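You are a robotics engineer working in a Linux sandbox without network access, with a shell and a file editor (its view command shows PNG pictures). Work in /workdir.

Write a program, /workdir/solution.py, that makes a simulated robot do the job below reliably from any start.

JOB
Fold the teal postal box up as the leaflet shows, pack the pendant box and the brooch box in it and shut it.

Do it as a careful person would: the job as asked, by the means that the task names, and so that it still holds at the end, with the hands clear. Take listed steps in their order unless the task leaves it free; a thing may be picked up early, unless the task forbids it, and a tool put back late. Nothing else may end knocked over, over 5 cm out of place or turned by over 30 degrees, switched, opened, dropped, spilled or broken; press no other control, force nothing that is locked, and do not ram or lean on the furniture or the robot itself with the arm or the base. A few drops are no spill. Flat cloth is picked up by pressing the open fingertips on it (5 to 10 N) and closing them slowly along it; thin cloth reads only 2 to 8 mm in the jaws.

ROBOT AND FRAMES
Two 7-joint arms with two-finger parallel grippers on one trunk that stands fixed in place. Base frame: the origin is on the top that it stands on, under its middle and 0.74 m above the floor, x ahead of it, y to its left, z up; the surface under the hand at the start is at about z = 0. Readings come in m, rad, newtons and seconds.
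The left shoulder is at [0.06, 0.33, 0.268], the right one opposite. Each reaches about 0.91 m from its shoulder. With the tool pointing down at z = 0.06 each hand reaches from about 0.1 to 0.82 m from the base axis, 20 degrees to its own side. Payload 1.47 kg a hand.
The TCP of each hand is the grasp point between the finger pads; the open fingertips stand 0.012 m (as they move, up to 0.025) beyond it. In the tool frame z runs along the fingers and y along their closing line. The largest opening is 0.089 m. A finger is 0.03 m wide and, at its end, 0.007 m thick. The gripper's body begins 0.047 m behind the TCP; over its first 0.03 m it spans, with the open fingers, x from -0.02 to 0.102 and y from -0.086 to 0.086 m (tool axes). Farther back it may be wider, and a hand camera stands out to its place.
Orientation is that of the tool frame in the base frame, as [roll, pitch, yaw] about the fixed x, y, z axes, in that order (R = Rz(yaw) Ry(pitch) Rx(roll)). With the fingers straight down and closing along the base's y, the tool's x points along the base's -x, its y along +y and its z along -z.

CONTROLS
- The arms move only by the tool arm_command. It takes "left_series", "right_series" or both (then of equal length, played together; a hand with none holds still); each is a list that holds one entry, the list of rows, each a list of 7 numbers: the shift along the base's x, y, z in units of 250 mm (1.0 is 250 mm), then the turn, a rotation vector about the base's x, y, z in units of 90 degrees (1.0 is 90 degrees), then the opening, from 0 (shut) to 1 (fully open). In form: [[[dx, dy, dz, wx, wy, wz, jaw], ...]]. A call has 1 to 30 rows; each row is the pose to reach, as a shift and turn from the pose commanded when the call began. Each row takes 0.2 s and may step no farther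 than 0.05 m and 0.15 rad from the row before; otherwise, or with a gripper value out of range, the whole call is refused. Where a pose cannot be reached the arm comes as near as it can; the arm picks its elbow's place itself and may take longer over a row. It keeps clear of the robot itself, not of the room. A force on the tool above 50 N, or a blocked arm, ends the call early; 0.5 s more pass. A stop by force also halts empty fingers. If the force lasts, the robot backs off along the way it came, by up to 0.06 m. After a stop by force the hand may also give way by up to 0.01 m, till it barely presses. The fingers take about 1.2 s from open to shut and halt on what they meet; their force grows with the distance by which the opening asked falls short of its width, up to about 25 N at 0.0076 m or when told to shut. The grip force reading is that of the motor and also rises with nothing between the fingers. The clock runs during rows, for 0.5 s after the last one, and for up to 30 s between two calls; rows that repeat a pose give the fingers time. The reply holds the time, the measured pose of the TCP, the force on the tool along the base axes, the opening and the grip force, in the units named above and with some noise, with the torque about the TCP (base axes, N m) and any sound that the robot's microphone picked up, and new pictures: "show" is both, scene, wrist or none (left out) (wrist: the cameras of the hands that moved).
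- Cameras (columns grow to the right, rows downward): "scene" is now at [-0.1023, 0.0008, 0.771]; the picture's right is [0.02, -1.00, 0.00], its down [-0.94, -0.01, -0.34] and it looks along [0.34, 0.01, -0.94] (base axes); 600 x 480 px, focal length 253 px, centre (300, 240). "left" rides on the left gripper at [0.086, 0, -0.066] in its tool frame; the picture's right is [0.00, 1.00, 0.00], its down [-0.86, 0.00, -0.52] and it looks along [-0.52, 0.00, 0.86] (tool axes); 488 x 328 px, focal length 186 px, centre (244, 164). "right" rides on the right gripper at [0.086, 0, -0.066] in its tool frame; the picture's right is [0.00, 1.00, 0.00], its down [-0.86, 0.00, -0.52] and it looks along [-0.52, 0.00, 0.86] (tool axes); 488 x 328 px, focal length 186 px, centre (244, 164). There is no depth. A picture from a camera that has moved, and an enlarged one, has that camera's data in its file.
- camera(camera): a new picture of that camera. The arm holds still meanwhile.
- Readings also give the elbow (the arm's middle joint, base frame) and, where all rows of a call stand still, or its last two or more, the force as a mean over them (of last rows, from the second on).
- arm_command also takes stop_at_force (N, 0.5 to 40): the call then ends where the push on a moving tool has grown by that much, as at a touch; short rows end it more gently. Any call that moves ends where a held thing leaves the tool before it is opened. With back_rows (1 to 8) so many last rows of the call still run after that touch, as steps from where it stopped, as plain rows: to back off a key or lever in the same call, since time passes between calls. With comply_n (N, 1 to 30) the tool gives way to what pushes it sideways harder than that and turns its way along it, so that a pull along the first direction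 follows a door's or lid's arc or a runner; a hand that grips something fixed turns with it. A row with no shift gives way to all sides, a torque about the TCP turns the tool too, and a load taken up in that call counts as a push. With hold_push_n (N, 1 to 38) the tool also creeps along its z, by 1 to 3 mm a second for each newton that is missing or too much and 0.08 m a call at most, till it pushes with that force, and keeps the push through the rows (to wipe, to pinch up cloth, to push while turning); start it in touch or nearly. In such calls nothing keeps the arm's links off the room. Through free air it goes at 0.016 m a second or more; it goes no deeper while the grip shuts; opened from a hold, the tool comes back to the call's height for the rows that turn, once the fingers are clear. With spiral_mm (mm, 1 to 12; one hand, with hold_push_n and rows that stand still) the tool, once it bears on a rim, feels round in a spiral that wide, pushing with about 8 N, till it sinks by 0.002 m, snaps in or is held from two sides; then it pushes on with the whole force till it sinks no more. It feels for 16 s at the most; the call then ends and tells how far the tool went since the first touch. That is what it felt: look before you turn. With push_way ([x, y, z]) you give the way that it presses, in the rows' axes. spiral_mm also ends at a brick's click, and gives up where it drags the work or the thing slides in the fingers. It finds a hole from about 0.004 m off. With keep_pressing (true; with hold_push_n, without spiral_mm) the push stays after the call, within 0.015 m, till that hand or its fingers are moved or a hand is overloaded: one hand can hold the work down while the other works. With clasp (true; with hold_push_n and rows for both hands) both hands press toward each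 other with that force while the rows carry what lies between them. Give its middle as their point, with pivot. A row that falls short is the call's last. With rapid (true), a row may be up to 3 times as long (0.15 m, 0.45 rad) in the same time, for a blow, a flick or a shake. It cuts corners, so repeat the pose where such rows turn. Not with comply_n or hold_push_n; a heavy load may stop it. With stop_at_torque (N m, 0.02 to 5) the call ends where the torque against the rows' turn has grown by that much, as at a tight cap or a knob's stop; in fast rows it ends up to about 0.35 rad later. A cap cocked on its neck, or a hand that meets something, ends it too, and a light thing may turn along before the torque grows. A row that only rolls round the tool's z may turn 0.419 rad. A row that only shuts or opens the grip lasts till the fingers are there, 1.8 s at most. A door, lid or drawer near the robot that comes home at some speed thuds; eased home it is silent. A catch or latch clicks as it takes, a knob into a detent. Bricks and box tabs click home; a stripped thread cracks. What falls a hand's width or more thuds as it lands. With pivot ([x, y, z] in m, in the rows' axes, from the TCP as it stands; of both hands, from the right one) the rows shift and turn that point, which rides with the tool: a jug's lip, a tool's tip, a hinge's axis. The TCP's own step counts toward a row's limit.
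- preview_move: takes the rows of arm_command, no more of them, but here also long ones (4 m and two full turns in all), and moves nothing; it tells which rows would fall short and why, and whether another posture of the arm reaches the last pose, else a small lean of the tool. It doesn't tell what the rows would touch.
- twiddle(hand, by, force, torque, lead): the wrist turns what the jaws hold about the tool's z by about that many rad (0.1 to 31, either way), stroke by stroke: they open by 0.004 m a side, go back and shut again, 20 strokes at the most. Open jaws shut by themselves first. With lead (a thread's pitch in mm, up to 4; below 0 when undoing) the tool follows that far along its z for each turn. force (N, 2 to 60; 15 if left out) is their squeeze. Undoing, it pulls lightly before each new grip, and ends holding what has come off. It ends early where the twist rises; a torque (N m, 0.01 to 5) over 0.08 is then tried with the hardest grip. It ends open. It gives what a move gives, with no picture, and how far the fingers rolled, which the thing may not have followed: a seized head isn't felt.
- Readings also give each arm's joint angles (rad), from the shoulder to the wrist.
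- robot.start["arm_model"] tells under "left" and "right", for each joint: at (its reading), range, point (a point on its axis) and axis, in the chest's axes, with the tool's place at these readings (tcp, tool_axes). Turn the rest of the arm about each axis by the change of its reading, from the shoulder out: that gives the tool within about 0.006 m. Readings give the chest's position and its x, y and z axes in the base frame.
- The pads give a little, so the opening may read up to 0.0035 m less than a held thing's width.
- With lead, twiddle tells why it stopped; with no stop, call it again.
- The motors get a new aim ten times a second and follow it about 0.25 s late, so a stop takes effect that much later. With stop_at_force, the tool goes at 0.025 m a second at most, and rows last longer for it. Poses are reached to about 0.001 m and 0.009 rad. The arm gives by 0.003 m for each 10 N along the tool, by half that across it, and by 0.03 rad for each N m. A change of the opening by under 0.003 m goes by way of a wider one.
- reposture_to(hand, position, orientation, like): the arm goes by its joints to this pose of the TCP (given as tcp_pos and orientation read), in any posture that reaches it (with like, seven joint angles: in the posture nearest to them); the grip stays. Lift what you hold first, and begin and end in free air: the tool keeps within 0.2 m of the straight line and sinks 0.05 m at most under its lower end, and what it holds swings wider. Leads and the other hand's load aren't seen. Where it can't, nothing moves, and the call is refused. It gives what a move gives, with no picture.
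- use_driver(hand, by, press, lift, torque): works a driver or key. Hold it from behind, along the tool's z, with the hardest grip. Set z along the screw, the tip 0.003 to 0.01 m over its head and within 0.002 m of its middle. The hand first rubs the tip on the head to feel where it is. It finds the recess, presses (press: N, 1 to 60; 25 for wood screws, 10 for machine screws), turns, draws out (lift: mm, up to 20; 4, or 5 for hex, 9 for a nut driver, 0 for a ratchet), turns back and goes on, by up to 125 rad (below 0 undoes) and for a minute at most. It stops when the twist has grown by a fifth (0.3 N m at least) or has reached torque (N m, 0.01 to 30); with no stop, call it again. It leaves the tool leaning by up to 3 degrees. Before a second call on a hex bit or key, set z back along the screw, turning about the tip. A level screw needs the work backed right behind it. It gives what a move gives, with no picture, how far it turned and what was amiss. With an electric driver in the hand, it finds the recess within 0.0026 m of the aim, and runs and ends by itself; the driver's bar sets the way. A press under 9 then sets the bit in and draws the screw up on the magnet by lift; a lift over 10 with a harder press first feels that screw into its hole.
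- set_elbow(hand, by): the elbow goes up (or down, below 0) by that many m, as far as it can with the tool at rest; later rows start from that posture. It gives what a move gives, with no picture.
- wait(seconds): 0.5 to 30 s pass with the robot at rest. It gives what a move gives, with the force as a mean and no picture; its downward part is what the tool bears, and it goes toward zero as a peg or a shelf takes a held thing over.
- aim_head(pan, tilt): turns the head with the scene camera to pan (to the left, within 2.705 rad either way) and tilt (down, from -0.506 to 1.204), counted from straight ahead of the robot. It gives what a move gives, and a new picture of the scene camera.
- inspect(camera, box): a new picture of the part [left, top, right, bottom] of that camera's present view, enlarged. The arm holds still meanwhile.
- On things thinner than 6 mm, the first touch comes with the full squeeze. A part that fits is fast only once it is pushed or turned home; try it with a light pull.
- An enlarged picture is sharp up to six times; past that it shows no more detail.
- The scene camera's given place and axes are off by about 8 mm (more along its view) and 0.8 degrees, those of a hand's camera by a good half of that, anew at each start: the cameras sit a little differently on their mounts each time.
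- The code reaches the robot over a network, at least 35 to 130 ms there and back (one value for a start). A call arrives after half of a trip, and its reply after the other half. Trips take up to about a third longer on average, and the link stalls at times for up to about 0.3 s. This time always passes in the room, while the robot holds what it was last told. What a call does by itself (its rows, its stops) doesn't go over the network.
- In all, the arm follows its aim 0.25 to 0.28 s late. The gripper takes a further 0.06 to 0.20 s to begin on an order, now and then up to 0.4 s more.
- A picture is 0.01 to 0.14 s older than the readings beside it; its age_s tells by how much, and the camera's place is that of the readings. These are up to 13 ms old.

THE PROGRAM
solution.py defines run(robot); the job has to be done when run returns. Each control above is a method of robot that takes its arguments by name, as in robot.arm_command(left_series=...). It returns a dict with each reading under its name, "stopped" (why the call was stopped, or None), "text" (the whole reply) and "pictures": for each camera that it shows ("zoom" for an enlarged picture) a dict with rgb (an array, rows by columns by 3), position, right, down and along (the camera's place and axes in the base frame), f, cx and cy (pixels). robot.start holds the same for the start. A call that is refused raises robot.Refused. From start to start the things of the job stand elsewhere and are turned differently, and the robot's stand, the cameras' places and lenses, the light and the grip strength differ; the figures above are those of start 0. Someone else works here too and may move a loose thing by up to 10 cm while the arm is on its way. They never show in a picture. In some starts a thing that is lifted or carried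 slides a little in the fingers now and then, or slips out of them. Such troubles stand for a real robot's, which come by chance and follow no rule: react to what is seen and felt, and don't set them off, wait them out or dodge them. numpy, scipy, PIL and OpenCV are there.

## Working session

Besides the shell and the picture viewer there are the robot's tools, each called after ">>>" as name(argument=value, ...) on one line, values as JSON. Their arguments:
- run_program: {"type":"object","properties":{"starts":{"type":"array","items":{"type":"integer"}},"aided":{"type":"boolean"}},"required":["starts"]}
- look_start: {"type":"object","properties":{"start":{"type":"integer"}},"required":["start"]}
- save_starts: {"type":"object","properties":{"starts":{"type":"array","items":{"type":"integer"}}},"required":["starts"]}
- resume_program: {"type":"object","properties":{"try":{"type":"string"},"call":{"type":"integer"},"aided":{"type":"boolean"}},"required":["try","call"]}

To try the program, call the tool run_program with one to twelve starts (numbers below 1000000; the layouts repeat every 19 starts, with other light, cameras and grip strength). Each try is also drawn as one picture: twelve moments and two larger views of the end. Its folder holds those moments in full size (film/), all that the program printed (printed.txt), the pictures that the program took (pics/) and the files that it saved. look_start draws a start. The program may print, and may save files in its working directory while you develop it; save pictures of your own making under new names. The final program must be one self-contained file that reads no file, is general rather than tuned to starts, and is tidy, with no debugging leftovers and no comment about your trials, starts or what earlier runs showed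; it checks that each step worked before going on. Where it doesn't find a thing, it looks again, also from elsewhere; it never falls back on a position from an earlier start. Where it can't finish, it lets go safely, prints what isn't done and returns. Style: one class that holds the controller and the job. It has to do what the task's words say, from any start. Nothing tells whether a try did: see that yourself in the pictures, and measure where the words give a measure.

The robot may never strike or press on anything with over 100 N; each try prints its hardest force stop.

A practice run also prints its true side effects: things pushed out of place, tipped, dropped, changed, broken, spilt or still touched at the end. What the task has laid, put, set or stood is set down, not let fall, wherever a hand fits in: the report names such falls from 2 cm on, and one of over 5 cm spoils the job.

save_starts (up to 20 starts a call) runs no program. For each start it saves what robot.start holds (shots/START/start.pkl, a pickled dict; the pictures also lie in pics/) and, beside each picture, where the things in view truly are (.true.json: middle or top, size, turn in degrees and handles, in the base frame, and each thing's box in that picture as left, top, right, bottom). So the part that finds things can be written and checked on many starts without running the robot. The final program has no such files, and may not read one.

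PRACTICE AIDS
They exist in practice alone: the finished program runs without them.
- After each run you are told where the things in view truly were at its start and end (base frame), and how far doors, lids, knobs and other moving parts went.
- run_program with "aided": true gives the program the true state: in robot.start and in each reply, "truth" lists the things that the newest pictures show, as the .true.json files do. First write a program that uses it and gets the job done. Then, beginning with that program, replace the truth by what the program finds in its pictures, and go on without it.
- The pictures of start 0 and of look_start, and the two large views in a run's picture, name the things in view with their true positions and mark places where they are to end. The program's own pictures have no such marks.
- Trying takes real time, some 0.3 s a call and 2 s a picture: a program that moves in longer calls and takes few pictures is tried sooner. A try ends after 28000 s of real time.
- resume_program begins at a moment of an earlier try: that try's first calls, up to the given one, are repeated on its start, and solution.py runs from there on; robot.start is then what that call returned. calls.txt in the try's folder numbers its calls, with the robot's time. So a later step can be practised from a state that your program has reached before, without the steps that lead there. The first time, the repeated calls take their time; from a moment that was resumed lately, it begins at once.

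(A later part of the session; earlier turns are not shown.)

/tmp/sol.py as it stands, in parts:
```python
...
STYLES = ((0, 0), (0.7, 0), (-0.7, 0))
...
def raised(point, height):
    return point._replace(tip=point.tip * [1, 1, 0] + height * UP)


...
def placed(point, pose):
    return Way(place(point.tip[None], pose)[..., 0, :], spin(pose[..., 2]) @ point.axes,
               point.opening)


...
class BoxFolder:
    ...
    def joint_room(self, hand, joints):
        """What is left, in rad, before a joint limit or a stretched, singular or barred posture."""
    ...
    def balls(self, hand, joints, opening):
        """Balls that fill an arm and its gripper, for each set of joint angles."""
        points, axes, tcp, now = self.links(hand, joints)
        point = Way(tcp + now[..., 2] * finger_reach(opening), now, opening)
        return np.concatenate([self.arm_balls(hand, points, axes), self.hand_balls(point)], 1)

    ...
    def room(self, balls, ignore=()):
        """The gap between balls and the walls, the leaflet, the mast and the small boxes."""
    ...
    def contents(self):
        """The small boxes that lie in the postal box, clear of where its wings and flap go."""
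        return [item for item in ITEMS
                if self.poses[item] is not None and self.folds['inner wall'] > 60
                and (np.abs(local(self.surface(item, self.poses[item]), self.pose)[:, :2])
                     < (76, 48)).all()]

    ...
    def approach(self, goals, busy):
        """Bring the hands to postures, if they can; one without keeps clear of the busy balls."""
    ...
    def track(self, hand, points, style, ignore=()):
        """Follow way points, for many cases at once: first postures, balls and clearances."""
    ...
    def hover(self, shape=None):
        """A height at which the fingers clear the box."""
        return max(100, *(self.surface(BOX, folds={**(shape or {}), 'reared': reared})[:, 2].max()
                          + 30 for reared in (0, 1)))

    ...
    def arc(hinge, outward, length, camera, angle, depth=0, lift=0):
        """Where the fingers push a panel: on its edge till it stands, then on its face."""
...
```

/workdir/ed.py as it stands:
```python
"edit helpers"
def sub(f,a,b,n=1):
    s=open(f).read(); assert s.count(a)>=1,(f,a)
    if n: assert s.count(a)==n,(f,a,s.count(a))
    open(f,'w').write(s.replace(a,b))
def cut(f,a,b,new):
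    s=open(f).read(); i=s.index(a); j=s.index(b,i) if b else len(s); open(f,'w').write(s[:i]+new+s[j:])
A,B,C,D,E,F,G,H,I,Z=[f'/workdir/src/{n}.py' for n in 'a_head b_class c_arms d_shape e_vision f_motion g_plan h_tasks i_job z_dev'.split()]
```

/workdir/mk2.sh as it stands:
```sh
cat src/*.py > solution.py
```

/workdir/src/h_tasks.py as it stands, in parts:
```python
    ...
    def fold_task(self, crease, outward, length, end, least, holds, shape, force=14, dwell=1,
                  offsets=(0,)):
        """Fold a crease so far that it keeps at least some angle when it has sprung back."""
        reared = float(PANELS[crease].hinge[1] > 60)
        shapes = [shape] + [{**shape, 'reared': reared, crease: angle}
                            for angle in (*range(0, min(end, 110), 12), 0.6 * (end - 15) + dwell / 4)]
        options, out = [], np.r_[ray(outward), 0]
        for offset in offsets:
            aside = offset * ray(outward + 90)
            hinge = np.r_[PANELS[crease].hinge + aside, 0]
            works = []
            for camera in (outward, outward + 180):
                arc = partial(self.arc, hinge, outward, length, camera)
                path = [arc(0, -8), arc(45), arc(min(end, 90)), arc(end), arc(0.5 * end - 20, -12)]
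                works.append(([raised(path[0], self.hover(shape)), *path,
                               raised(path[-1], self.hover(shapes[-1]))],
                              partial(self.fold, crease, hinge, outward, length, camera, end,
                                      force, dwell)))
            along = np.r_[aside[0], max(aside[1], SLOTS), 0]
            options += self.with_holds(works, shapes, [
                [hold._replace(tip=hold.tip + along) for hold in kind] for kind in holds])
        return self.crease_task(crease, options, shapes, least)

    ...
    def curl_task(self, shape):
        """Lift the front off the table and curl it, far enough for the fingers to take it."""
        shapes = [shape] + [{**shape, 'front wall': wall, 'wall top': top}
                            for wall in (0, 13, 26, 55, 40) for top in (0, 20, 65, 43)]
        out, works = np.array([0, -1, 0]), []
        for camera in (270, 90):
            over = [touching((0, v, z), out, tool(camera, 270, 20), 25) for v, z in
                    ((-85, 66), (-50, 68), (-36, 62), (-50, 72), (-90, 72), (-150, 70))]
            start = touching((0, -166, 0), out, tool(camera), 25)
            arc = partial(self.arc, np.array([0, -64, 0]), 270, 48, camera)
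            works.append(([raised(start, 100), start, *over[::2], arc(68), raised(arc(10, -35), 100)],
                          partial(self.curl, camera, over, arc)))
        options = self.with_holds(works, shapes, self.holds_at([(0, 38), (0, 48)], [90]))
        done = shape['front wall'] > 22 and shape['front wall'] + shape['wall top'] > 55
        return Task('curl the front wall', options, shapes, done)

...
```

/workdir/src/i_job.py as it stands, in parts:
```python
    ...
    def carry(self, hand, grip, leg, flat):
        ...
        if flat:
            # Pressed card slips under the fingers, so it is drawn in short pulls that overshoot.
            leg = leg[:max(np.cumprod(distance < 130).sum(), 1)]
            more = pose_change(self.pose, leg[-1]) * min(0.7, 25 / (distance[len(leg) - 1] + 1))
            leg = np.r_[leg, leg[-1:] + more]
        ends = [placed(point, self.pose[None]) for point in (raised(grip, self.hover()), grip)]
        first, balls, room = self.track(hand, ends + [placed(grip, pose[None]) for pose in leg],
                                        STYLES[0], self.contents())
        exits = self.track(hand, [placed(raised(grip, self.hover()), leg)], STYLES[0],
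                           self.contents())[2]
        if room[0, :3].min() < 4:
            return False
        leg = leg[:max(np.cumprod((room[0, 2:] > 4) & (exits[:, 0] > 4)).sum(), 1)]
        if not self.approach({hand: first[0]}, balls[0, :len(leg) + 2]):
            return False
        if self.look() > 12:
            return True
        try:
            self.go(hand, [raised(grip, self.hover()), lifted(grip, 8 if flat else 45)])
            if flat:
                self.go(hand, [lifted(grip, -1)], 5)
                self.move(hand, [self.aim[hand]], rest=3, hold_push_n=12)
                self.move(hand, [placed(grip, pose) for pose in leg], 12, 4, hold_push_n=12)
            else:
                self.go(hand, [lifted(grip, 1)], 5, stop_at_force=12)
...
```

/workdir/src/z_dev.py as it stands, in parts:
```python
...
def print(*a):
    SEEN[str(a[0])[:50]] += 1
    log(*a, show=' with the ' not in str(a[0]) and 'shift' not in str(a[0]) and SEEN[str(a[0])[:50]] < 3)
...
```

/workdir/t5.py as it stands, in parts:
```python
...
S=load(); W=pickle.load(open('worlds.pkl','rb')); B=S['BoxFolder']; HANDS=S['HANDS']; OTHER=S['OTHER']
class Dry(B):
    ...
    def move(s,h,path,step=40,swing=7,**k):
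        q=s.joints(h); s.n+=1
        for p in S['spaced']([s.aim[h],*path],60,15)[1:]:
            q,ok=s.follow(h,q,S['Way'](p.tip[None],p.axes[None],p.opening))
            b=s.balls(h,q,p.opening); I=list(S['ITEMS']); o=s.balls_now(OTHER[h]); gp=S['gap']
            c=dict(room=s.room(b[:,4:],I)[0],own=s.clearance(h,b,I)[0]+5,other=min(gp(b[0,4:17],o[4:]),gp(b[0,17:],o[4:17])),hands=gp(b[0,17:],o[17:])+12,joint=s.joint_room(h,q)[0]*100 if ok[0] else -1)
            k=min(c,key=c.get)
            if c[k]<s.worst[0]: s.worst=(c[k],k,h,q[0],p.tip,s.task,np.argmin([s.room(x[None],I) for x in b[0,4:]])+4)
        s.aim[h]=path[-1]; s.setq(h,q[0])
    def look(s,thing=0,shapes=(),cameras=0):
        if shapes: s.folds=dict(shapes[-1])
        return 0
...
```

```bash
cd /workdir && python - <<'E'
from ed import *
sub(H,'''            works.append(([raised(start, 100), start, *over[::2], arc(68), raised(arc(10, -35), 100)],
                          partial(self.curl, camera, over, arc)))
''','''            path = [raised(start, 100), start, over[0], over[2], over[-1], arc(0, -54), arc(68),
                    raised(arc(10, -35), 100)]
            works.append((path, partial(self.curl, camera, over, arc)))
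''')
cut(I,"        exits = self.track(hand, [placed(raised(grip, self.hover()), leg)]","        if self.look() > 12:\n            return True",'''        _, above, exits = self.track(hand, [placed(raised(grip, self.hover()), leg)], STYLES[0],
                                     self.contents())
        if room[0, :3].min() < 4:
            return False
        leg = leg[:max(np.cumprod((room[0, 2:] > 4) & (exits[:, 0] > 4)).sum(), 1)]
        if not self.approach({hand: first[0]}, np.r_[balls[0, :len(leg) + 2], above[len(leg) - 1]]):
            return False
''')
E
export OMP_NUM_THREADS=1; (python t5.py 9 10  > /tmp/d1.txt 2>&1 & python t5.py 11 1 17 4 > /tmp/d2.txt 2>&1; wait); cat /tmp/d1.txt /tmp/d2.txt | cut -c1-330; sh mk2.sh
```

```text
== 9 [ 97.1 167.1 245.7]TT items [array([400., 550., -90.]), array([200., 550., 135.])] > [147. -58. 246.]~~ > [ 345. -204.  236.] > [ 220. -254.  286.]xTTxTT > [ 320. -154.  236.]   DONE 322 122s
== 10 [187.4 -20.5  77.1]TT items [array([ 300., -400.,  -90.]), array([250., 500.,  90.])] > [262. -21.   7.]      !! -1 joint left [ 1.3 -0.6 -0.4  3.1  1.2  0.1  1.5] [252.1  62.  117.3] fold the back wall 21
 > [187. -71. -13.]TT > [ 237. -171.   17.]   DONE 271 50s
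== 11 [270.5 164.2 -13.7]TT items [array([ 300., -400.,  180.]), array([150., 550., 135.])] > [ 270.   64. -174.] > [ 270.   89. -184.] > [170. -86. -14.]TT > [ 270. -136.   16.]   DONE 298 76s
== 1 [224.5  26.8  85.3]TT items [array([300., 500., -45.]), array([150., 550.,  90.])] > [274. 177. 175.] > [299.  52. 175.]TT   DONE 257 37s
== 17 [240.6  84.2  86.7]xTTT items [array([300., 600.,  90.]), array([150., 550.,  90.])] > [291. 259. 177.]TT > [266. 234. 167.]   DONE 270 45s
== 4 [194.1 -12.4  80.9]TT items [array([250., 500., 180.]), array([300., 400.,  45.])] > [244. -62.   1.] > [244.  13.  11.] > [244.  38.  71.] > [ 169. -112.  -19.]xTTT > [ 269. -137.   11.]   DONE 314 59s
```

```bash
cd /workdir && python - <<'E'
from ed import *
sub(H,'''                path = [arc(0, -8), arc(45), arc(min(end, 90)), arc(end), arc(0.5 * end - 20, -12)]
''','''                path = [arc(0, -8), *map(arc, (30, 60, min(end, 90), end)), arc(0.5 * end - 20, -12)]
''')
E
export OMP_NUM_THREADS=1; python t5.py 10 | cut -c1-330; sh mk2.sh
```

```text
== 10 [187.4 -20.5  77.1]TT items [array([ 300., -400.,  -90.]), array([250., 500.,  90.])] > [262. -21.   7.]      !! -1 joint left [ 1.3 -0.6 -0.4  3.1  1.2  0.1  1.5] [252.1  62.  117.3] fold the back wall 21
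 > [187. -71. -13.]TT > [ 237. -171.   17.]   DONE 271 50s
```

```bash
cd /workdir && cp t5.py t5b.py && python - <<'E'
s=open('/workdir/t5b.py').read()
s=s.replace("            k=min(c,key=c.get)\n","            k=min(c,key=c.get)\n            if s.task=='fold the back wall': print(h,S['local'](p.tip,s.pose),q[0].round(2).tolist(),ok,round(s.joint_room(h,q)[0],3))\n")
open('/workdir/t5b.py','w').write(s)
E
export OMP_NUM_THREADS=1; python t5b.py 10 | grep "^left" | cut -c1-150 | awk 'NR%2==1'
```

```text
left [  0.   83.2 117. ] [0.98, -0.69, -0.13, 3.09, 1.01, 0.32, 1.64] [ True] 0.148
left [ 0.  83.2 12.2] [1.5, -0.11, -0.68, 2.88, 2.14, 0.37, 0.42] [ True] 0.385
left [ 0.  83.2 65.3] [1.64, -0.48, -0.73, 2.94, 1.76, 0.03, 0.81] [ True] 0.064
left [  0.   83.2 169.3] [0.76, -0.89, -0.01, 3.05, 0.75, 0.58, 1.9] [False] 0.225
```

>>> run_program(starts=[19,21,23,24,25,26,27,28], aided=true)

```text
start 19: the program ran to its end; ended at 1211 s after 686 calls; force stops 0; side effects: none; picture: runs/075_start19/film.png
truly, at the start (base frame, m): teal postal box middle [0.156, -0.037, 0.002], turned -78.0 degrees; pendant box middle [0.247, 0.327, 0.009], turned -158.0 degrees; teal postal box inside top [0.158, -0.037, 0.003], turned -78.0 degrees; brooch box middle [0.206, -0.262, 0.009], turned -75.0 degrees; postal box leaflet middle [0.544, 0.011, 0.133], turned -98.0 degrees; teal postal box right lid wing middle [0.345, -0.097, 0.002], turned to 0.0 degrees (shut 90.0, open 0.0); teal postal box lid flap middle [0.396, 0.016, 0.002], turned to 0.0 degrees (shut 90.0, open 0.0); teal postal box left lid wing middle [0.302, 0.096, 0.002], turned to 0.0 degrees (shut 90.0, open 0.0); teal postal box right back ear middle [0.264, -0.125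, 0.002], turned to 0.0 degrees (shut 90.0, open 0.0); teal postal box lid middle [0.321, -0.001, 0.002], turned to -0.0 degrees (shut 90.0, open 0.0); teal postal box left back ear middle [0.217, 0.088, 0.002], turned to 0.0 degrees (shut 90.0, open 0.0); teal postal box back wall middle [0.241, -0.019, 0.002], turned to -0.0 degrees (shut 90.0, open 0.0); teal postal box right side middle [0.18, -0.144, 0.002], turned to 0.0 degrees (shut 90.0, open 0.0); teal postal box left side middle [0.133, 0.069, 0.002], turned to 0.0 degrees (shut 90.0, open 0.0); teal postal box right front ear middle [0.093, -0.163, 0.002], turned to -0.0 degrees (shut 90.0, open 0.0)
truly, at the end (base frame, m): teal postal box middle [0.28, -0.219, 0.002], turned 13.0 degrees; teal postal box inside top [0.279, -0.218, 0.003], turned 13.0 degrees; teal postal box wall top middle [0.293, -0.279, 0.047], turned to 83.5 degrees (shut 90.0, open 0.0); teal postal box lid middle [0.278, -0.212, 0.045], turned to 94.1 degrees (shut 90.0, open 0.0); teal postal box lid flap middle [0.291, -0.271, 0.025], turned to 85.5 degrees (shut 90.0, open 0.0); teal postal box inner wall middle [0.292, -0.275, 0.025], turned to 95.6 degrees (shut 90.0, open 0.0); teal postal box front wall middle [0.294, -0.282, 0.024], turned to 89.4 degrees (shut 90.0, open 0.0); teal postal box right lid wing middle [0.357, -0.196, 0.028], turned to 94.6 degrees (shut 90.0, open 0.0); teal postal box right side middle [0.364, -0.2, 0.024], turned to 89.6 degrees (shut 90.0, open 0.0); teal postal box left side middle [0.195, -0.239, 0.024], turned to 89.4 degrees (shut 90.0, open 0.0); teal postal box back wall middle [0.265, -0.156, 0.024], turned to 87.3 degrees (shut 90.0, open 0.0); postal box leaflet middle [0.544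, 0.011, 0.133], turned -98.0 degrees
truly, parts that move: teal postal box right lid wing turns from 90 (shut) to 0 (open) degrees: 0 at the start, 0 to 170.1 on the way, 94.6 at the end; teal postal box lid flap turns from 90 (shut) to 0 (open) degrees: 0 at the start, 0 to 93.7 on the way, 85.5 at the end; teal postal box left lid wing turns from 90 (shut) to 0 (open) degrees: 0 at the start, 0 to 170.3 on the way, 94.7 at the end; teal postal box right back ear turns from 90 (shut) to 0 (open) degrees: 0 at the start, -9.1 to 166.8 on the way, 89.4 at the end; teal postal box lid turns from 90 (shut) to 0 (open) degrees: -0 at the start, -0.4 to 94.1 on the way, 94.1 at the end; teal postal box left back ear turns from 90 (shut) to 0 (open) degrees: 0 at the start, -5.9 to 168.6 on the way, 89.4 at the end; teal postal box back wall turns from 90 (shut) to 0 (open) degrees: -0 at the start, -0.2 to 90.6 on the way, 87.3 at the end; teal postal box right side turns from 90 (shut) to 0 (open) degrees: 0 at the start, 0 to 138.8 on the way, 89.6 at the end
The postal box is folded, packed and shut.

start 21: the program ran to its end; ended at 1188 s after 695 calls; force stops 0; side effects: none; picture: runs/075_start21/film.png
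truly, at the start (base frame, m): teal postal box middle [0.146, 0.003, 0.002], turned -87.0 degrees; pendant box middle [0.139, 0.24, 0.009], turned -75.0 degrees; teal postal box inside top [0.147, 0.003, 0.003], turned -87.0 degrees; brooch box middle [0.175, -0.277, 0.009], turned 39.0 degrees; postal box leaflet middle [0.547, -0.033, 0.133], turned -76.0 degrees; teal postal box left lid wing middle [0.311, 0.11, 0.002], turned to 0.0 degrees (shut 90.0, open 0.0); teal postal box lid flap middle [0.391, 0.016, 0.002], turned to 0.0 degrees (shut 90.0, open 0.0); teal postal box lid middle [0.314, 0.012, 0.002], turned to -0.0 degrees (shut 90.0, open 0.0); teal postal box right lid wing middle [0.321, -0.087, 0.002], turned to 0.0 degrees (shut 90.0, open 0.0); teal postal box left back ear middle [0.226, 0.116, 0.002], turned to 0.0 degrees (shut 90.0, open 0.0); teal postal box back wall middle [0.232, 0.008, 0.002], turned to -0.0 degrees (shut 90.0, open 0.0); teal postal box right back ear middle [0.237, -0.101, 0.002], turned to 0.0 degrees (shut 90.0, open 0.0); teal postal box left side middle [0.14, 0.112, 0.002], turned to 0.0 degrees (shut 90.0, open 0.0); teal postal box right side middle [0.151, -0.106, 0.002], turned to 0.0 degrees (shut 90.0, open 0.0); teal postal box left front ear middle [0.051, 0.107, 0.002], turned to -0.0 degrees (shut 90.0, open 0.0); teal postal box front wall middle [0.059, -0.001, 0.002], turned to -0.0 degrees (shut 90.0, open 0.0)
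truly, at the end (base frame, m): teal postal box inside top [0.334, -0.194, 0.003], turned 18.0 degrees; teal postal box wall top middle [0.354, -0.254, 0.047], turned to 82.6 degrees (shut 90.0, open 0.0); teal postal box lid middle [0.333, -0.189, 0.045], turned to 94.3 degrees (shut 90.0, open 0.0); teal postal box inner wall middle [0.353, -0.25, 0.025], turned to 96.4 degrees (shut 90.0, open 0.0); teal postal box lid flap middle [0.351, -0.246, 0.025], turned to 85.3 degrees (shut 90.0, open 0.0); teal postal box front wall middle [0.355, -0.257, 0.024], turned to 89.4 degrees (shut 90.0, open 0.0); teal postal box left side middle [0.253, -0.223, 0.024], turned to 89.5 degrees (shut 90.0, open 0.0); teal postal box right lid wing middle [0.41, -0.166, 0.028], turned to 94.5 degrees (shut 90.0, open 0.0); teal postal box right side middle [0.417, -0.169, 0.024], turned to 89.8 degrees (shut 90.0, open 0.0); teal postal box back wall middle [0.315, -0.134, 0.024], turned to 87.3 degrees (shut 90.0, open 0.0); postal box leaflet middle [0.547, -0.033, 0.133], turned -76.0 degrees
truly, parts that move: teal postal box left lid wing turns from 90 (shut) to 0 (open) degrees: 0 at the start, 0 to 170.2 on the way, 94 at the end; teal postal box lid flap turns from 90 (shut) to 0 (open) degrees: 0 at the start, 0 to 94.7 on the way, 85.3 at the end; teal postal box lid turns from 90 (shut) to 0 (open) degrees: -0 at the start, -0.3 to 94.3 on the way, 94.3 at the end; teal postal box right lid wing turns from 90 (shut) to 0 (open) degrees: 0 at the start, 0 to 170.5 on the way, 94.5 at the end; teal postal box left back ear turns from 90 (shut) to 0 (open) degrees: 0 at the start, -6.2 to 169.3 on the way, 89.5 at the end; teal postal box back wall turns from 90 (shut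) to 0 (open) degrees: -0 at the start, -0.1 to 90.6 on the way, 87.3 at the end; teal postal box right back ear turns from 90 (shut) to 0 (open) degrees: 0 at the start, -10.4 to 165 on the way, 89.4 at the end; teal postal box left side turns from 90 (shut) to 0 (open) degrees: 0 at the start, 0 to 137.4 on the way, 89.5 at the end
   STOP 320 stopped in row 4 (right hand): the force on the tool changed by as muc [-0.2, 1.8, 3.7] [0.8, 0.0, 0.1]
  setback: the right hand was stopped: stopped in row 4 (right hand): the force on the tool changed by as much as was asked; the commanded pose now lies on the row's line, as far along as the tool got
  setback: the fingers closed to 34 mm, not to 10 mm
The postal box is folded, packed and shut.

start 23: the program ran to its end; ended at 1280 s after 762 calls; force stops 0; side effects: none; picture: runs/075_start23/film.png
truly, at the start (base frame, m): teal postal box middle [0.184, -0.001, 0.002], turned 81.0 degrees; pendant box middle [0.2, -0.292, 0.009], turned 168.0 degrees; teal postal box inside top [0.182, -0.001, 0.003], turned 81.0 degrees; brooch box middle [0.102, 0.219, 0.009], turned 59.0 degrees; teal postal box right front ear middle [0.29, 0.092, 0.002], turned to -0.0 degrees (shut 90.0, open 0.0); teal postal box inner wall middle [0.32, -0.023, 0.002], turned to -0.0 degrees (shut 90.0, open 0.0); teal postal box wall top middle [0.295, -0.019, 0.002], turned to -0.0 degrees (shut 90.0, open 0.0); teal postal box front wall middle [0.27, -0.015, 0.002], turned to -0.0 degrees (shut 90.0, open 0.0); teal postal box right side middle [0.202, 0.107, 0.002], turned to 0.0 degrees (shut 90.0, open 0.0); teal postal box left front ear middle [0.254, -0.123, 0.002], turned to -0.0 degrees (shut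 90.0, open 0.0); teal postal box right back ear middle [0.117, 0.121, 0.002], turned to 0.0 degrees (shut 90.0, open 0.0); teal postal box left side middle [0.166, -0.109, 0.002], turned to 0.0 degrees (shut 90.0, open 0.0); teal postal box back wall middle [0.098, 0.013, 0.002], turned to -0.0 degrees (shut 90.0, open 0.0)
truly, at the end (base frame, m): teal postal box middle [0.233, 0.23, 0.002], turned 162.0 degrees; teal postal box inside top [0.233, 0.228, 0.003], turned 162.0 degrees; teal postal box wall top middle [0.252, 0.288, 0.047], turned to 82.6 degrees (shut 90.0, open 0.0); teal postal box lid middle [0.231, 0.223, 0.044], turned to 95.1 degrees (shut 90.0, open 0.0); teal postal box inner wall middle [0.251, 0.284, 0.025], turned to 96.5 degrees (shut 90.0, open 0.0); teal postal box front wall middle [0.253, 0.291, 0.024], turned to 89.4 degrees (shut 90.0, open 0.0); teal postal box left side middle [0.316, 0.203, 0.024], turned to 89.8 degrees (shut 90.0, open 0.0); teal postal box back wall middle [0.213, 0.168, 0.024], turned to 87.4 degrees (shut 90.0, open 0.0); teal postal box right side middle [0.151, 0.257, 0.024], turned to 89.6 degrees (shut 90.0, open 0.0)
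truly, parts that move: teal postal box right front ear turns from 90 (shut) to 0 (open) degrees: -0 at the start, -4.1 to 160.2 on the way, 89.6 at the end; teal postal box inner wall turns from 90 (shut) to 0 (open) degrees: -0 at the start, -0 to 108.1 on the way, 96.5 at the end; teal postal box wall top turns from 90 (shut) to 0 (open) degrees: -0 at the start, -0 to 98.8 on the way, 82.6 at the end; teal postal box front wall turns from 90 (shut) to 0 (open) degrees: -0 at the start, -0 to 90.6 on the way, 89.4 at the end; teal postal box right side turns from 90 (shut) to 0 (open) degrees: 0 at the start, 0 to 136.4 on the way, 89.6 at the end; teal postal box left front ear turns from 90 (shut) to 0 (open) degrees: -0 at the start, -6.7 to 158.4 on the way, 89.6 at the end; teal postal box right back ear turns from 90 (shut) to 0 (open) degrees: 0 at the start, -4.1 to 168.1 on the way, 89.4 at the end; teal postal box left side turns from 90 (shut) to 0 (open) degrees: 0 at the start, 0 to 137.7 on the way, 89.8 at the end
  setback: the fingers closed to 0 mm, not to 50 mm
The postal box is folded, packed and shut.

start 24: the program ran to its end; ended at 1720 s after 882 calls; force stops 3, the hardest at 57 N; side effects: none; picture: runs/075_start24/film.png
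truly, at the start (base frame, m): teal postal box middle [0.14, 0.089, 0.002], turned -80.0 degrees; pendant box middle [0.26, 0.307, 0.009], turned -58.0 degrees; teal postal box inside top [0.142, 0.089, 0.003], turned -80.0 degrees; brooch box middle [0.055, -0.207, 0.009], turned 90.0 degrees; postal box leaflet middle [0.537, 0.116, 0.133], turned -83.0 degrees; teal postal box right lid wing middle [0.326, 0.021, 0.002], turned to 0.0 degrees (shut 90.0, open 0.0); teal postal box lid flap middle [0.382, 0.131, 0.002], turned to 0.0 degrees (shut 90.0, open 0.0); teal postal box lid middle [0.306, 0.118, 0.002], turned to -0.0 degrees (shut 90.0, open 0.0); teal postal box left lid wing middle [0.292, 0.216, 0.002], turned to 0.0 degrees (shut 90.0, open 0.0); teal postal box right back ear middle [0.244, -0.003, 0.002], turned to 0.0 degrees (shut 90.0, open 0.0); teal postal box back wall middle [0.226, 0.104, 0.002], turned to -0.0 degrees (shut 90.0, open 0.0); teal postal box left back ear middle [0.207, 0.211, 0.002], turned to 0.0 degrees (shut 90.0, open 0.0); teal postal box right side middle [0.159, -0.018, 0.002], turned to 0.0 degrees (shut 90.0, open 0.0)
truly, at the end (base frame, m): teal postal box middle [0.313, 0.005, 0.002], turned 162.0 degrees; pendant box middle [0.343, 0.018, 0.012], turned -102.0 degrees; teal postal box inside top [0.312, 0.003, 0.003], turned 162.0 degrees; brooch box middle [0.279, 0.04, 0.012], turned 160.0 degrees; teal postal box lid flap middle [0.297, -0.045, 0.151], turned to 58.2 degrees (shut 90.0, open 0.0); teal postal box left lid wing middle [0.369, -0.083, 0.087], turned to 96.4 degrees (shut 90.0, open 0.0); teal postal box lid middle [0.288, -0.075, 0.088], turned to 63.5 degrees (shut 90.0, open 0.0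); teal postal box wall top middle [0.331, 0.063, 0.047], turned to 91.1 degrees (shut 90.0, open 0.0); postal box leaflet middle [0.537, 0.116, 0.133], turned -83.0 degrees; teal postal box right lid wing middle [0.216, -0.035, 0.087], turned to 96.3 degrees (shut 90.0, open 0.0); teal postal box front wall middle [0.332, 0.066, 0.024], turned to 89.4 degrees (shut 90.0, open 0.0); teal postal box left back ear middle [0.356, -0.066, 0.024], turned to 103.5 degrees (shut 90.0, open 0.0); teal postal box inner wall middle [0.33, 0.059, 0.024], turned to 88.0 degrees (shut 90.0, open 0.0); teal postal box back wall middle [0.288, -0.073, 0.016], turned to 40.5 degrees (shut 90.0, open 0.0); teal postal box right side middle [0.23, 0.031, 0.024], turned to 89.3 degrees (shut 90.0, open 0.0); teal postal box right back ear middle [0.237, -0.029, 0.024], turned to 103.5 degrees (shut 90.0, open 0.0)
truly, parts that move: teal postal box right lid wing turns from 90 (shut) to 0 (open) degrees: 0 at the start, 0 to 170.4 on the way, 96.3 at the end; teal postal box lid flap turns from 90 (shut) to 0 (open) degrees: 0 at the start, 0 to 108.7 on the way, 58.2 at the end; teal postal box lid turns from 90 (shut) to 0 (open) degrees: -0 at the start, -0.4 to 106.2 on the way, 63.5 at the end; teal postal box left lid wing turns from 90 (shut) to 0 (open) degrees: 0 at the start, 0 to 170.4 on the way, 96.4 at the end; teal postal box right back ear turns from 90 (shut) to 0 (open) degrees: 0 at the start, -10.7 to 172 on the way, 103.5 at the end; teal postal box back wall turns from 90 (shut) to 0 (open) degrees: -0 at the start, -0.6 to 90.6 on the way, 40.5 at the end; teal postal box left back ear turns from 90 (shut) to 0 (open) degrees: 0 at the start, -6.8 to 172 on the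 way, 103.5 at the end; teal postal box right side turns from 90 (shut) to 0 (open) degrees: 0 at the start, 0 to 139.6 on the way, 89.3 at the end
   STOP 633 stopped in row 23 (right hand): the force on the tool passed its limit [0.7, 1.1, 0.7] [1.6, 0.8, 1.7]
  setback: the right hand was stopped: stopped in row 23 (right hand): the force on the tool passed its limit at 52 N (the readings are from after the stop); the commanded pose is now the measured one
   STOP 724 stopped in row 20 (right hand): the force on the tool passed its limit [-0.2, 1.8, 3.4] [-1.5, -4.1, 4.7]
  setback: the right hand was stopped: stopped in row 20 (right hand): the force on the tool passed its limit at 53 N (the readings are from after the stop); the commanded pose is now the measured one
   STOP 814 stopped in row 23 (right hand): the force on the tool passed its limit [-1.3, 2.4, 5.7] [-1.9, -2.6, 4.8]
Not done: could not shut the lid.

start 25: the program ran to its end; ended at 1237 s after 752 calls; force stops 0; side effects: none; picture: runs/075_start25/film.png
truly, at the start (base frame, m): teal postal box middle [0.257, 0.312, 0.002], turned -145.0 degrees; pendant box middle [0.481, 0.516, 0.009], turned 93.0 degrees; teal postal box inside top [0.258, 0.311, 0.003], turned -145.0 degrees; brooch box middle [0.203, 0.004, 0.009], turned 125.0 degrees; postal box leaflet middle [0.499, 0.026, 0.133], turned -144.0 degrees; teal postal box left side middle [0.347, 0.375, 0.002], turned to 0.0 degrees (shut 90.0, open 0.0); teal postal box left front ear middle [0.295, 0.448, 0.002], turned to -0.0 degrees (shut 90.0, open 0.0); teal postal box lid flap middle [0.398, 0.112, 0.002], turned to 0.0 degrees (shut 90.0, open 0.0); teal postal box left back ear middle [0.396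, 0.304, 0.002], turned to 0.0 degrees (shut 90.0, open 0.0); teal postal box lid middle [0.354, 0.175, 0.002], turned to -0.0 degrees (shut 90.0, open 0.0); teal postal box right lid wing middle [0.275, 0.116, 0.002], turned to 0.0 degrees (shut 90.0, open 0.0); teal postal box front wall middle [0.207, 0.383, 0.002], turned to -0.0 degrees (shut 90.0, open 0.0); teal postal box wall top middle [0.192, 0.404, 0.002], turned to -0.0 degrees (shut 90.0, open 0.0); teal postal box inner wall middle [0.178, 0.425, 0.002], turned to -0.0 degrees (shut 90.0, open 0.0); teal postal box back wall middle [0.307, 0.241, 0.002], turned to -0.0 degrees (shut 90.0, open 0.0); teal postal box left lid wing middle [0.436, 0.229, 0.002], turned to 0.0 degrees (shut 90.0, open 0.0)
truly, at the end (base frame, m): teal postal box middle [0.36, 0.28, 0.002], turned -38.0 degrees; pendant box middle [0.749, 0.4, 0.009], turned 90.0 degrees; teal postal box inside top [0.361, 0.282, 0.003], turned -38.0 degrees; brooch box middle [0.752, 0.248, 0.009], turned 135.0 degrees; teal postal box wall top middle [0.322, 0.232, 0.047], turned to 81.5 degrees (shut 90.0, open 0.0); teal postal box left lid wing middle [0.383, 0.441, 0.077], turned to 95.5 degrees (shut 90.0, open 0.0); teal postal box lid flap middle [0.481, 0.437, 0.114], turned to 51.5 degrees (shut 90.0, open 0.0); teal postal box inner wall middle [0.325, 0.235, 0.025], turned to 97.5 degrees (shut 90.0, open 0.0); teal postal box front wall middle [0.32, 0.229, 0.024], turned to 89.4 degrees (shut 90.0, open 0.0); teal postal box left side middle [0.291, 0.333, 0.024], turned to 89.8 degrees (shut 90.0, open 0.0); teal postal box lid middle [0.451, 0.398, 0.062], turned to -0.1 degrees (shut 90.0, open 0.0); teal postal box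 right lid wing middle [0.51, 0.343, 0.077], turned to 95.8 degrees (shut 90.0, open 0.0); teal postal box left back ear middle [0.35, 0.367, 0.024], turned to 86.8 degrees (shut 90.0, open 0.0); teal postal box right side middle [0.428, 0.227, 0.024], turned to 89.5 degrees (shut 90.0, open 0.0); teal postal box right back ear middle [0.446, 0.292, 0.024], turned to 86.9 degrees (shut 90.0, open 0.0); teal postal box back wall middle [0.41, 0.346, 0.015], turned to 35.5 degrees (shut 90.0, open 0.0)
truly, parts that move: teal postal box left side turns from 90 (shut) to 0 (open) degrees: 0 at the start, 0 to 137.5 on the way, 89.8 at the end; teal postal box left front ear turns from 90 (shut) to 0 (open) degrees: -0 at the start, -6.3 to 159.6 on the way, 89.6 at the end; teal postal box lid flap turns from 90 (shut) to 0 (open) degrees: 0 at the start, 0 to 96.3 on the way, 51.5 at the end; teal postal box left back ear turns from 90 (shut) to 0 (open) degrees: 0 at the start, -6.3 to 166.2 on the way, 86.8 at the end; teal postal box lid turns from 90 (shut) to 0 (open) degrees: -0 at the start, -0.3 to 0.6 on the way, -0.1 at the end; teal postal box right lid wing turns from 90 (shut) to 0 (open) degrees: 0 at the start, 0 to 170.5 on the way, 95.8 at the end; teal postal box front wall turns from 90 (shut) to 0 (open) degrees: -0 at the start, -0 to 90.6 on the way, 89.4 at the end; teal postal box wall top turns from 90 (shut) to 0 (open) degrees: -0 at the start, -0 to 98.6 on the way, 81.5 at the end
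  setback: no hand can take the pendant box where it is to go
  setback: no hand can take the pendant box where it is to go
Not done: could not pack the pendant box and pack the brooch box.

start 26: the program ran to its end; ended at 1225 s after 756 calls; force stops 0; side effects: none; picture: runs/075_start26/film.png
truly, at the start (base frame, m): teal postal box middle [0.168, -0.034, 0.002], turned 109.0 degrees; pendant box middle [0.167, -0.241, 0.009], turned 100.0 degrees; teal postal box inside top [0.167, -0.035, 0.003], turned 109.0 degrees; brooch box middle [0.251, 0.182, 0.009], turned -153.0 degrees; teal postal box inner wall middle [0.299, 0.01, 0.002], turned to -0.0 degrees (shut 90.0, open 0.0); teal postal box wall top middle [0.275, 0.002, 0.002], turned to -0.0 degrees (shut 90.0, open 0.0); teal postal box right front ear middle [0.218, 0.097, 0.002], turned to -0.0 degrees (shut 90.0, open 0.0); teal postal box front wall middle [0.251, -0.007, 0.002], turned to -0.0 degrees (shut 90.0, open 0.0); teal postal box left front ear middle [0.288, -0.109, 0.002], turned to -0.0 degrees (shut 90.0, open 0.0); teal postal box right side middle [0.133, 0.069, 0.002], turned to 0.0 degrees (shut 90.0, open 0.0); teal postal box left side middle [0.204, -0.138, 0.002], turned to 0.0 degrees (shut 90.0, open 0.0)
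truly, at the end (base frame, m): teal postal box middle [0.246, 0.146, 0.002], turned 5.0 degrees; pendant box middle [0.075, -0.27, 0.009], turned 105.0 degrees; teal postal box inside top [0.246, 0.148, 0.003], turned 5.0 degrees; brooch box middle [0.251, 0.498, 0.009], turned -135.0 degrees; teal postal box lid flap middle [0.229, 0.348, 0.108], turned to 53.1 degrees (shut 90.0, open 0.0); teal postal box right lid wing middle [0.314, 0.298, 0.073], turned to 94.9 degrees (shut 90.0, open 0.0); teal postal box lid middle [0.233, 0.298, 0.058], turned to -0.1 degrees (shut 90.0, open 0.0); teal postal box left lid wing middle [0.154, 0.284, 0.073], turned to 95.5 degrees (shut 90.0, open 0.0); teal postal box right back ear middle [0.302, 0.213, 0.024], turned to 86.7 degrees (shut 90.0, open 0.0); teal postal box right side middle [0.332, 0.154, 0.024], turned to 89.8 degrees (shut 90.0, open 0.0); teal postal box back wall middle [0.239, 0.229, 0.014], turned to 32.8 degrees (shut 90.0, open 0.0); teal postal box left back ear middle [0.179, 0.203, 0.025], turned to 87.9 degrees (shut 90.0, open 0.0); teal postal box wall top middle [0.251, 0.086, 0.047], turned to 81.9 degrees (shut 90.0, open 0.0); teal postal box inner wall middle [0.25, 0.089, 0.025], turned to 97.1 degrees (shut 90.0, open 0.0); teal postal box front wall middle [0.251, 0.082, 0.024], turned to 89.4 degrees (shut 90.0, open 0.0); teal postal box left side middle [0.159, 0.139, 0.024], turned to 88.7 degrees (shut 90.0, open 0.0)
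truly, parts that move: teal postal box inner wall turns from 90 (shut) to 0 (open) degrees: -0 at the start, -0 to 108.1 on the way, 97.1 at the end; teal postal box wall top turns from 90 (shut) to 0 (open) degrees: -0 at the start, -0 to 102.3 on the way, 81.9 at the end; teal postal box right front ear turns from 90 (shut) to 0 (open) degrees: -0 at the start, -6.6 to 160 on the way, 89.6 at the end; teal postal box front wall turns from 90 (shut) to 0 (open) degrees: -0 at the start, -0 to 90.6 on the way, 89.4 at the end; teal postal box left front ear turns from 90 (shut) to 0 (open) degrees: -0 at the start, -7.2 to 161.7 on the way, 89.6 at the end; teal postal box right side turns from 90 (shut) to 0 (open) degrees: 0 at the start, 0 to 137.6 on the way, 89.8 at the end; teal postal box left side turns from 90 (shut) to 0 (open) degrees: 0 at the start, 0 to 137.9 on the way, 88.7 at the end; teal postal box left back ear turns from 90 (shut) to 0 (open) degrees: 0 at the start, -7.2 to 168.2 on the way, 87.9 at the end
  setback: the fingers closed to 0 mm, not to 52 mm
  setback: no hand can take the pendant box where it is to go
  setback: no hand can take the pendant box where it is to go
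Not done: could not pack the pendant box and pack the brooch box.

start 27: the program ran to its end; ended at 1194 s after 685 calls; force stops 0; side effects: none; picture: runs/075_start27/film.png
truly, at the start (base frame, m): teal postal box middle [0.137, 0.015, 0.002], turned 91.0 degrees; pendant box middle [0.259, -0.191, 0.009], turned 3.0 degrees; teal postal box inside top [0.135, 0.015, 0.003], turned 91.0 degrees; brooch box middle [0.22, 0.236, 0.009], turned -8.0 degrees; teal postal box inner wall middle [0.275, 0.018, 0.002], turned to -0.0 degrees (shut 90.0, open 0.0); teal postal box left front ear middle [0.229, -0.092, 0.002], turned to -0.0 degrees (shut 90.0, open 0.0); teal postal box wall top middle [0.25, 0.018, 0.002], turned to -0.0 degrees (shut 90.0, open 0.0); teal postal box front wall middle [0.224, 0.017, 0.002], turned to -0.0 degrees (shut 90.0, open 0.0); teal postal box right front ear middle [0.224, 0.126, 0.002], turned to -0.0 degrees (shut 90.0, open 0.0); teal postal box left side middle [0.14, -0.094, 0.002], turned to 0.0 degrees (shut 90.0, open 0.0); teal postal box right side middle [0.135, 0.125, 0.002], turned to 0.0 degrees (shut 90.0, open 0.0); teal postal box left back ear middle [0.053, -0.095, 0.002], turned to 0.0 degrees (shut 90.0, open 0.0); teal postal box back wall middle [0.05, 0.013, 0.002], turned to -0.0 degrees (shut 90.0, open 0.0)
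truly, at the end (base frame, m): teal postal box middle [0.245, -0.156, 0.002], turned 20.0 degrees; teal postal box inside top [0.244, -0.154, 0.003], turned 20.0 degrees; teal postal box wall top middle [0.266, -0.213, 0.047], turned to 81.9 degrees (shut 90.0, open 0.0); teal postal box front wall middle [0.267, -0.216, 0.024], turned to 89.4 degrees (shut 90.0, open 0.0); teal postal box inner wall middle [0.265, -0.21, 0.025], turned to 97.1 degrees (shut 90.0, open 0.0); teal postal box lid flap middle [0.263, -0.205, 0.026], turned to 85.5 degrees (shut 90.0, open 0.0); teal postal box lid middle [0.243, -0.149, 0.045], turned to 94.1 degrees (shut 90.0, open 0.0); teal postal box right lid wing middle [0.319, -0.124, 0.028], turned to 94.3 degrees (shut 90.0, open 0.0); teal postal box right side middle [0.326, -0.126, 0.024], turned to 89.6 degrees (shut 90.0, open 0.0); teal postal box left lid wing middle [0.168, -0.179, 0.028], turned to 94.9 degrees (shut 90.0, open 0.0); teal postal box left side middle [0.164, -0.186, 0.024], turned to 89.4 degrees (shut 90.0, open 0.0); teal postal box back wall middle [0.223, -0.095, 0.024], turned to 87.3 degrees (shut 90.0, open 0.0)
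truly, parts that move: teal postal box inner wall turns from 90 (shut) to 0 (open) degrees: -0 at the start, -0 to 107.9 on the way, 97.1 at the end; teal postal box left front ear turns from 90 (shut) to 0 (open) degrees: -0 at the start, -7.4 to 159.9 on the way, 89.6 at the end; teal postal box wall top turns from 90 (shut) to 0 (open) degrees: -0 at the start, -0 to 98.5 on the way, 81.9 at the end; teal postal box front wall turns from 90 (shut) to 0 (open) degrees: -0 at the start, -0 to 90.6 on the way, 89.4 at the end; teal postal box right front ear turns from 90 (shut) to 0 (open) degrees: -0 at the start, -5.4 to 159.2 on the way, 89.6 at the end; teal postal box left side turns from 90 (shut) to 0 (open) degrees: 0 at the start, 0 to 138 on the way, 89.4 at the end; teal postal box right side turns from 90 (shut) to 0 (open) degrees: 0 at the start, 0 to 137 on the way, 89.6 at the end; teal postal box left back ear turns from 90 (shut) to 0 (open) degrees: 0 at the start, -7.4 to 167.3 on the way, 89.4 at the end
The postal box is folded, packed and shut.

start 28: the program ran to its end; ended at 1497 s after 846 calls; force stops 1, the hardest at 55 N; side effects: none; picture: runs/075_start28/film.png
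truly, at the start (base frame, m): teal postal box middle [0.099, 0.163, 0.002], turned -114.0 degrees; pendant box middle [0.216, 0.43, 0.009], turned -101.0 degrees; teal postal box inside top [0.101, 0.163, 0.003], turned -114.0 degrees; brooch box middle [0.092, -0.136, 0.009], turned 133.0 degrees; postal box leaflet middle [0.5, 0.141, 0.133], turned -83.0 degrees; teal postal box lid flap middle [0.323, 0.064, 0.002], turned to 0.0 degrees (shut 90.0, open 0.0); teal postal box lid middle [0.253, 0.095, 0.002], turned to -0.0 degrees (shut 90.0, open 0.0); teal postal box left lid wing middle [0.295, 0.184, 0.002], turned to 0.0 degrees (shut 90.0, open 0.0); teal postal box right lid wing middle [0.215, 0.004, 0.002], turned to 0.0 degrees (shut 90.0, open 0.0); teal postal box back wall middle [0.178, 0.128, 0.002], turned to -0.0 degrees (shut 90.0, open 0.0); teal postal box left back ear middle [0.222, 0.228, 0.002], turned to 0.0 degrees (shut 90.0, open 0.0); teal postal box right back ear middle [0.133, 0.029, 0.002], turned to 0.0 degrees (shut 90.0, open 0.0)
truly, at the end (base frame, m): teal postal box middle [0.355, -0.201, 0.002], turned -131.0 degrees; teal postal box inside top [0.356, -0.202, 0.003], turned -131.0 degrees; teal postal box lid middle [0.361, -0.206, 0.045], turned to 94.5 degrees (shut 90.0, open 0.0); teal postal box right side middle [0.298, -0.267, 0.024], turned to 89.6 degrees (shut 90.0, open 0.0); teal postal box wall top middle [0.309, -0.161, 0.047], turned to 83.2 degrees (shut 90.0, open 0.0); teal postal box back wall middle [0.404, -0.244, 0.024], turned to 87.3 degrees (shut 90.0, open 0.0); teal postal box inner wall middle [0.312, -0.164, 0.025], turned to 95.9 degrees (shut 90.0, open 0.0); postal box leaflet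 middle [0.5, 0.141, 0.133], turned -83.0 degrees; teal postal box front wall middle [0.307, -0.159, 0.024], turned to 89.4 degrees (shut 90.0, open 0.0); teal postal box left side middle [0.412, -0.136, 0.024], turned to 91.6 degrees (shut 90.0, open 0.0)
truly, parts that move: teal postal box lid flap turns from 90 (shut) to 0 (open) degrees: 0 at the start, 0 to 96.5 on the way, 85.1 at the end; teal postal box lid turns from 90 (shut) to 0 (open) degrees: -0 at the start, -0.4 to 94.6 on the way, 94.5 at the end; teal postal box left lid wing turns from 90 (shut) to 0 (open) degrees: 0 at the start, 0 to 170.4 on the way, 94.2 at the end; teal postal box right lid wing turns from 90 (shut) to 0 (open) degrees: 0 at the start, 0 to 169.6 on the way, 93.5 at the end; teal postal box back wall turns from 90 (shut) to 0 (open) degrees: -0 at the start, -0.2 to 90.6 on the way, 87.3 at the end; teal postal box left back ear turns from 90 (shut) to 0 (open) degrees: 0 at the start, -9.3 to 168.9 on the way, 89.5 at the end; teal postal box right back ear turns from 90 (shut) to 0 (open) degrees: 0 at the start, -3.8 to 168.5 on the way, 89.4 at the end; teal postal box left side turns from 90 (shut) to 0 (open) degrees: 0 at the start, 0 to 138.9 on the way, 91.6 at the end
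   STOP 617 stopped in row 3 (left hand): the force on the tool passed its limit a [-1.5, 1.8, 4.6] [-0.3, 0.0, 0.7]
  setback: the left hand was stopped: stopped in row 3 (left hand): the force on the tool passed its limit at 55 N (the readings are from after the stop); the commanded pose is now the measured one
  setback: no hand can take the brooch box where it is to go
  setback: no hand can take the brooch box where it is to go
The postal box is folded, packed and shut.
```

```bash
cd /workdir; grep -n "" runs/075_start24/log.txt | sed -n '/set the body down/,$p' | cut -c1-190 | head -70
```

```text
82:set the body down with the right hand
83:   [540] postal  q0.68 284,31,181 tilt35 err -0.6 -0.2 -0.6 reared
84:   [549] postal  q0.68 284,31,181 err 0.3 1.0 0.1
85:pack the pendant box with the left hand
86:   [556] postal  q0.67 285,32,181 err 0.2 0.6 0.1 fl=61(52)
87:   [562] pendant q0.94 600,-350,-136 err -1.2 0.8 -0.6
88:   [574] pendant q0.69 313,33,-88 err -3.3 0.5 1.0
89:   [578] postal  q0.76 284,32,181 err 1.0 0.1 -0.1
90:pack the brooch box with the left hand
91:   [584] postal  q0.68 285,32,181 err 0.0 0.5 0.1
92:   [589] brooch  q0.77 450,-450,0 err -0.4 -1.1 0.2
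93:   [601] brooch  q0.46 245,30,90 err 5.4 -0.6 -0.6
94:   [609] brooch  q0.58 233,33,2 err -7.2 1.8 0.6
95:   [613] postal  q0.66 283,32,181 err 1.6 0.6 0.2 fl=54(52) rw=103(96)
96:shut the lid with the right hand
97:   [619] postal  q0.66 284,32,181 err 0.5 0.9 0.0
98:   STOP 633 stopped in row 23 (right hand): the force on the tool passed its limit [0.7, 1.1, 0.7] [1.6, 0.8, 1.7]
99:   [639] postal  q0.78 290,23,186 err 0.8 0.7 -0.1 wt=83(92) iw=96(87) bw=84(82) lid=55(58)
100:  setback: the right hand was stopped: stopped in row 23 (right hand): the force on the tool passed its limit at 52 N (the readings are from after the stop); the commanded pose is now th
101:shut the lid with the right hand
102:   [648] postal  q0.59 292,26,8 err 0.3 1.1 180.0 wt=83(92) iw=96(87) bw=89(49) lid=59(40)
103:shut the lid with the left hand
104:   [657] postal  q0.44 317,20,10 tilt12 err 3.8 2.2 -179.8 wt=83(92) iw=96(87) bw=95(24) lid=45(85) fl=62(80) rw=87(96)
105:   [662] postal  q0.53 324,24,192 err -1.1 -0.1 0.6 wt=83(92) iw=96(87) bw=100(37) lid=37(49) fl=64(54) lw=90(96) rw=99(96)
106:shut the lid with the right hand
107:   [669] postal  q0.62 323,23,191 err 0.1 0.8 -0.2 wt=83(92) iw=96(87) lid=40(49) fl=58(54)
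108:      peek wt=92 iw=87 bw=34
109:   [693] postal  q0.73 324,21,191 err -0.0 0.9 -0.3 wt=83(92) iw=96(87) bw=34 lid=48 lw=101(95)
110:   shift from [324.  21. 191.] to [299.  21. 181.]
111:   [699] postal  q0.78 325,21,191 err -1.3 1.0 -0.4 wt=83(92) iw=96(87) lw=104(95)
112:   [708] postal  q0.70 301,21,181 err -1.5 0.7 -0.1 wt=83(92) iw=96(87)
113:shut the lid with the right hand
114:   [714] postal  q0.69 299,22,181 err 0.1 0.7 0.0 wt=83(92) iw=96(87)
115:   STOP 724 stopped in row 20 (right hand): the force on the tool passed its limit [-0.2, 1.8, 3.4] [-1.5, -4.1, 4.7]
116:   [730] postal  q0.76 305,27,186 err 0.6 0.5 0.1 wt=83(92) iw=96(87) bw=72(71) lid=58 lbe=111(124) lw=98(94) rbe=98(124)
117:  setback: the right hand was stopped: stopped in row 20 (right hand): the force on the tool passed its limit at 53 N (the readings are from after the stop); the commanded pose is now th
118:shut the lid with the right hand
119:   [735] postal  q0.63 305,28,7 err 0.5 1.3 179.7 wt=83(92) iw=96(87) bw=87(46) lid=93(50) lbe=111(89) lw=102(94) rbe=98(87)
120:shut the lid with the left hand
121:   [740] postal  q0.32 280,-7,-18 err 3.7 34.0 -178.8 wt=83(92) iw=96(87) bw=35(18) lid=83(75) lbe=116(88) lw=90(94) rbe=98(87)
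122:   [745] postal  q0.48 296,23,163 err 1.4 1.5 -0.5 wt=83(92) iw=96(87) bw=68(32) lid=58(49) lbe=107(88) lw=96(94) rbe=94(87)
123:   [752] postal  q0.54 297,23,163 err 0.7 1.3 -0.3 wt=83(92) iw=96(87) bw=101(32) lid=76(49) lbe=112(88) rbe=99(87) rw=90(95)
124:shut the lid with the right hand
125:   [757] postal  q0.58 297,23,163 err 0.1 1.2 -0.4 wt=83(92) iw=96(87) bw=74(32) lid=106(49) lbe=112(88) rbe=97(87) rw=97(95)
126:      peek wt=92 iw=87 lbe=88 rbe=87 bw=28 lid=48
127:   [781] postal  q0.76 298,22,163 err 1.3 0.5 -0.5 wt=83(92) iw=96(87) bw=28? lid=48 lbe=93(88) rbe=87 rw=102(95)
128:   shift from [298.  22. 163.] to [298.  -3. 153.]
129:   [787] postal  q0.73 300,21,163 err -1.4 1.0 -0.2 wt=83(92) iw=96(87) rw=95
130:   [796] postal  q0.66 299,-4,152 err -1.4 1.1 0.3 wt=83(92) iw=96(87)
131:shut the lid with the right hand
132:   [803] postal  q0.72 298,-3,153 err 0.4 0.9 0.7 wt=83(92) iw=96(87)
133:   STOP 814 stopped in row 23 (right hand): the force on the tool passed its limit [-1.3, 2.4, 5.7] [-1.9, -2.6, 4.8]
134:   [820] postal  q0.75 308,5,161 err 0.9 0.8 0.7 wt=83(92) iw=96(87) bw=64(62) lid=62(63) lbe=102(104) rbe=93(104)
135:  setback: the right hand was stopped: stopped in row 23 (right hand): the force on the tool passed its limit at 57 N (the readings are from after the stop); the commanded pose is now th
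136:shut the lid with the right hand
137:   [825] postal  q0.59 310,7,162 err 0.2 1.0 -0.3 wt=83(92) iw=96(87) bw=42(39) lid=64(49) lbe=96(89) rw=103(94)
138:      peek wt=92 iw=88 lbe=88 bw=18
139:   [849] postal  q0.74 310,5,162 err 1.2 1.2 -0.0 wt=83(92) iw=96(88) bw=19 lid=54 fl=64(58) rbe=86
140:shut the lid with the right hand
141:   [855] postal  q0.69 311,5,162 err 0.4 0.9 -0.1 wt=83(92) iw=96(88) fl=58
142:      peek wt=91 fl=81 iw=88 lw=135 lid=97 rw=135 lbe=172 rbe=172 bw=81
143:   [879] postal  q0.82 312,5,163 err 1.0 0.8 0.7 wt=83(91) iw=96(88) bw=42(40) lid=62(64) lbe=105(104) rbe=92(104)
144:Not done: could not shut the lid.
```

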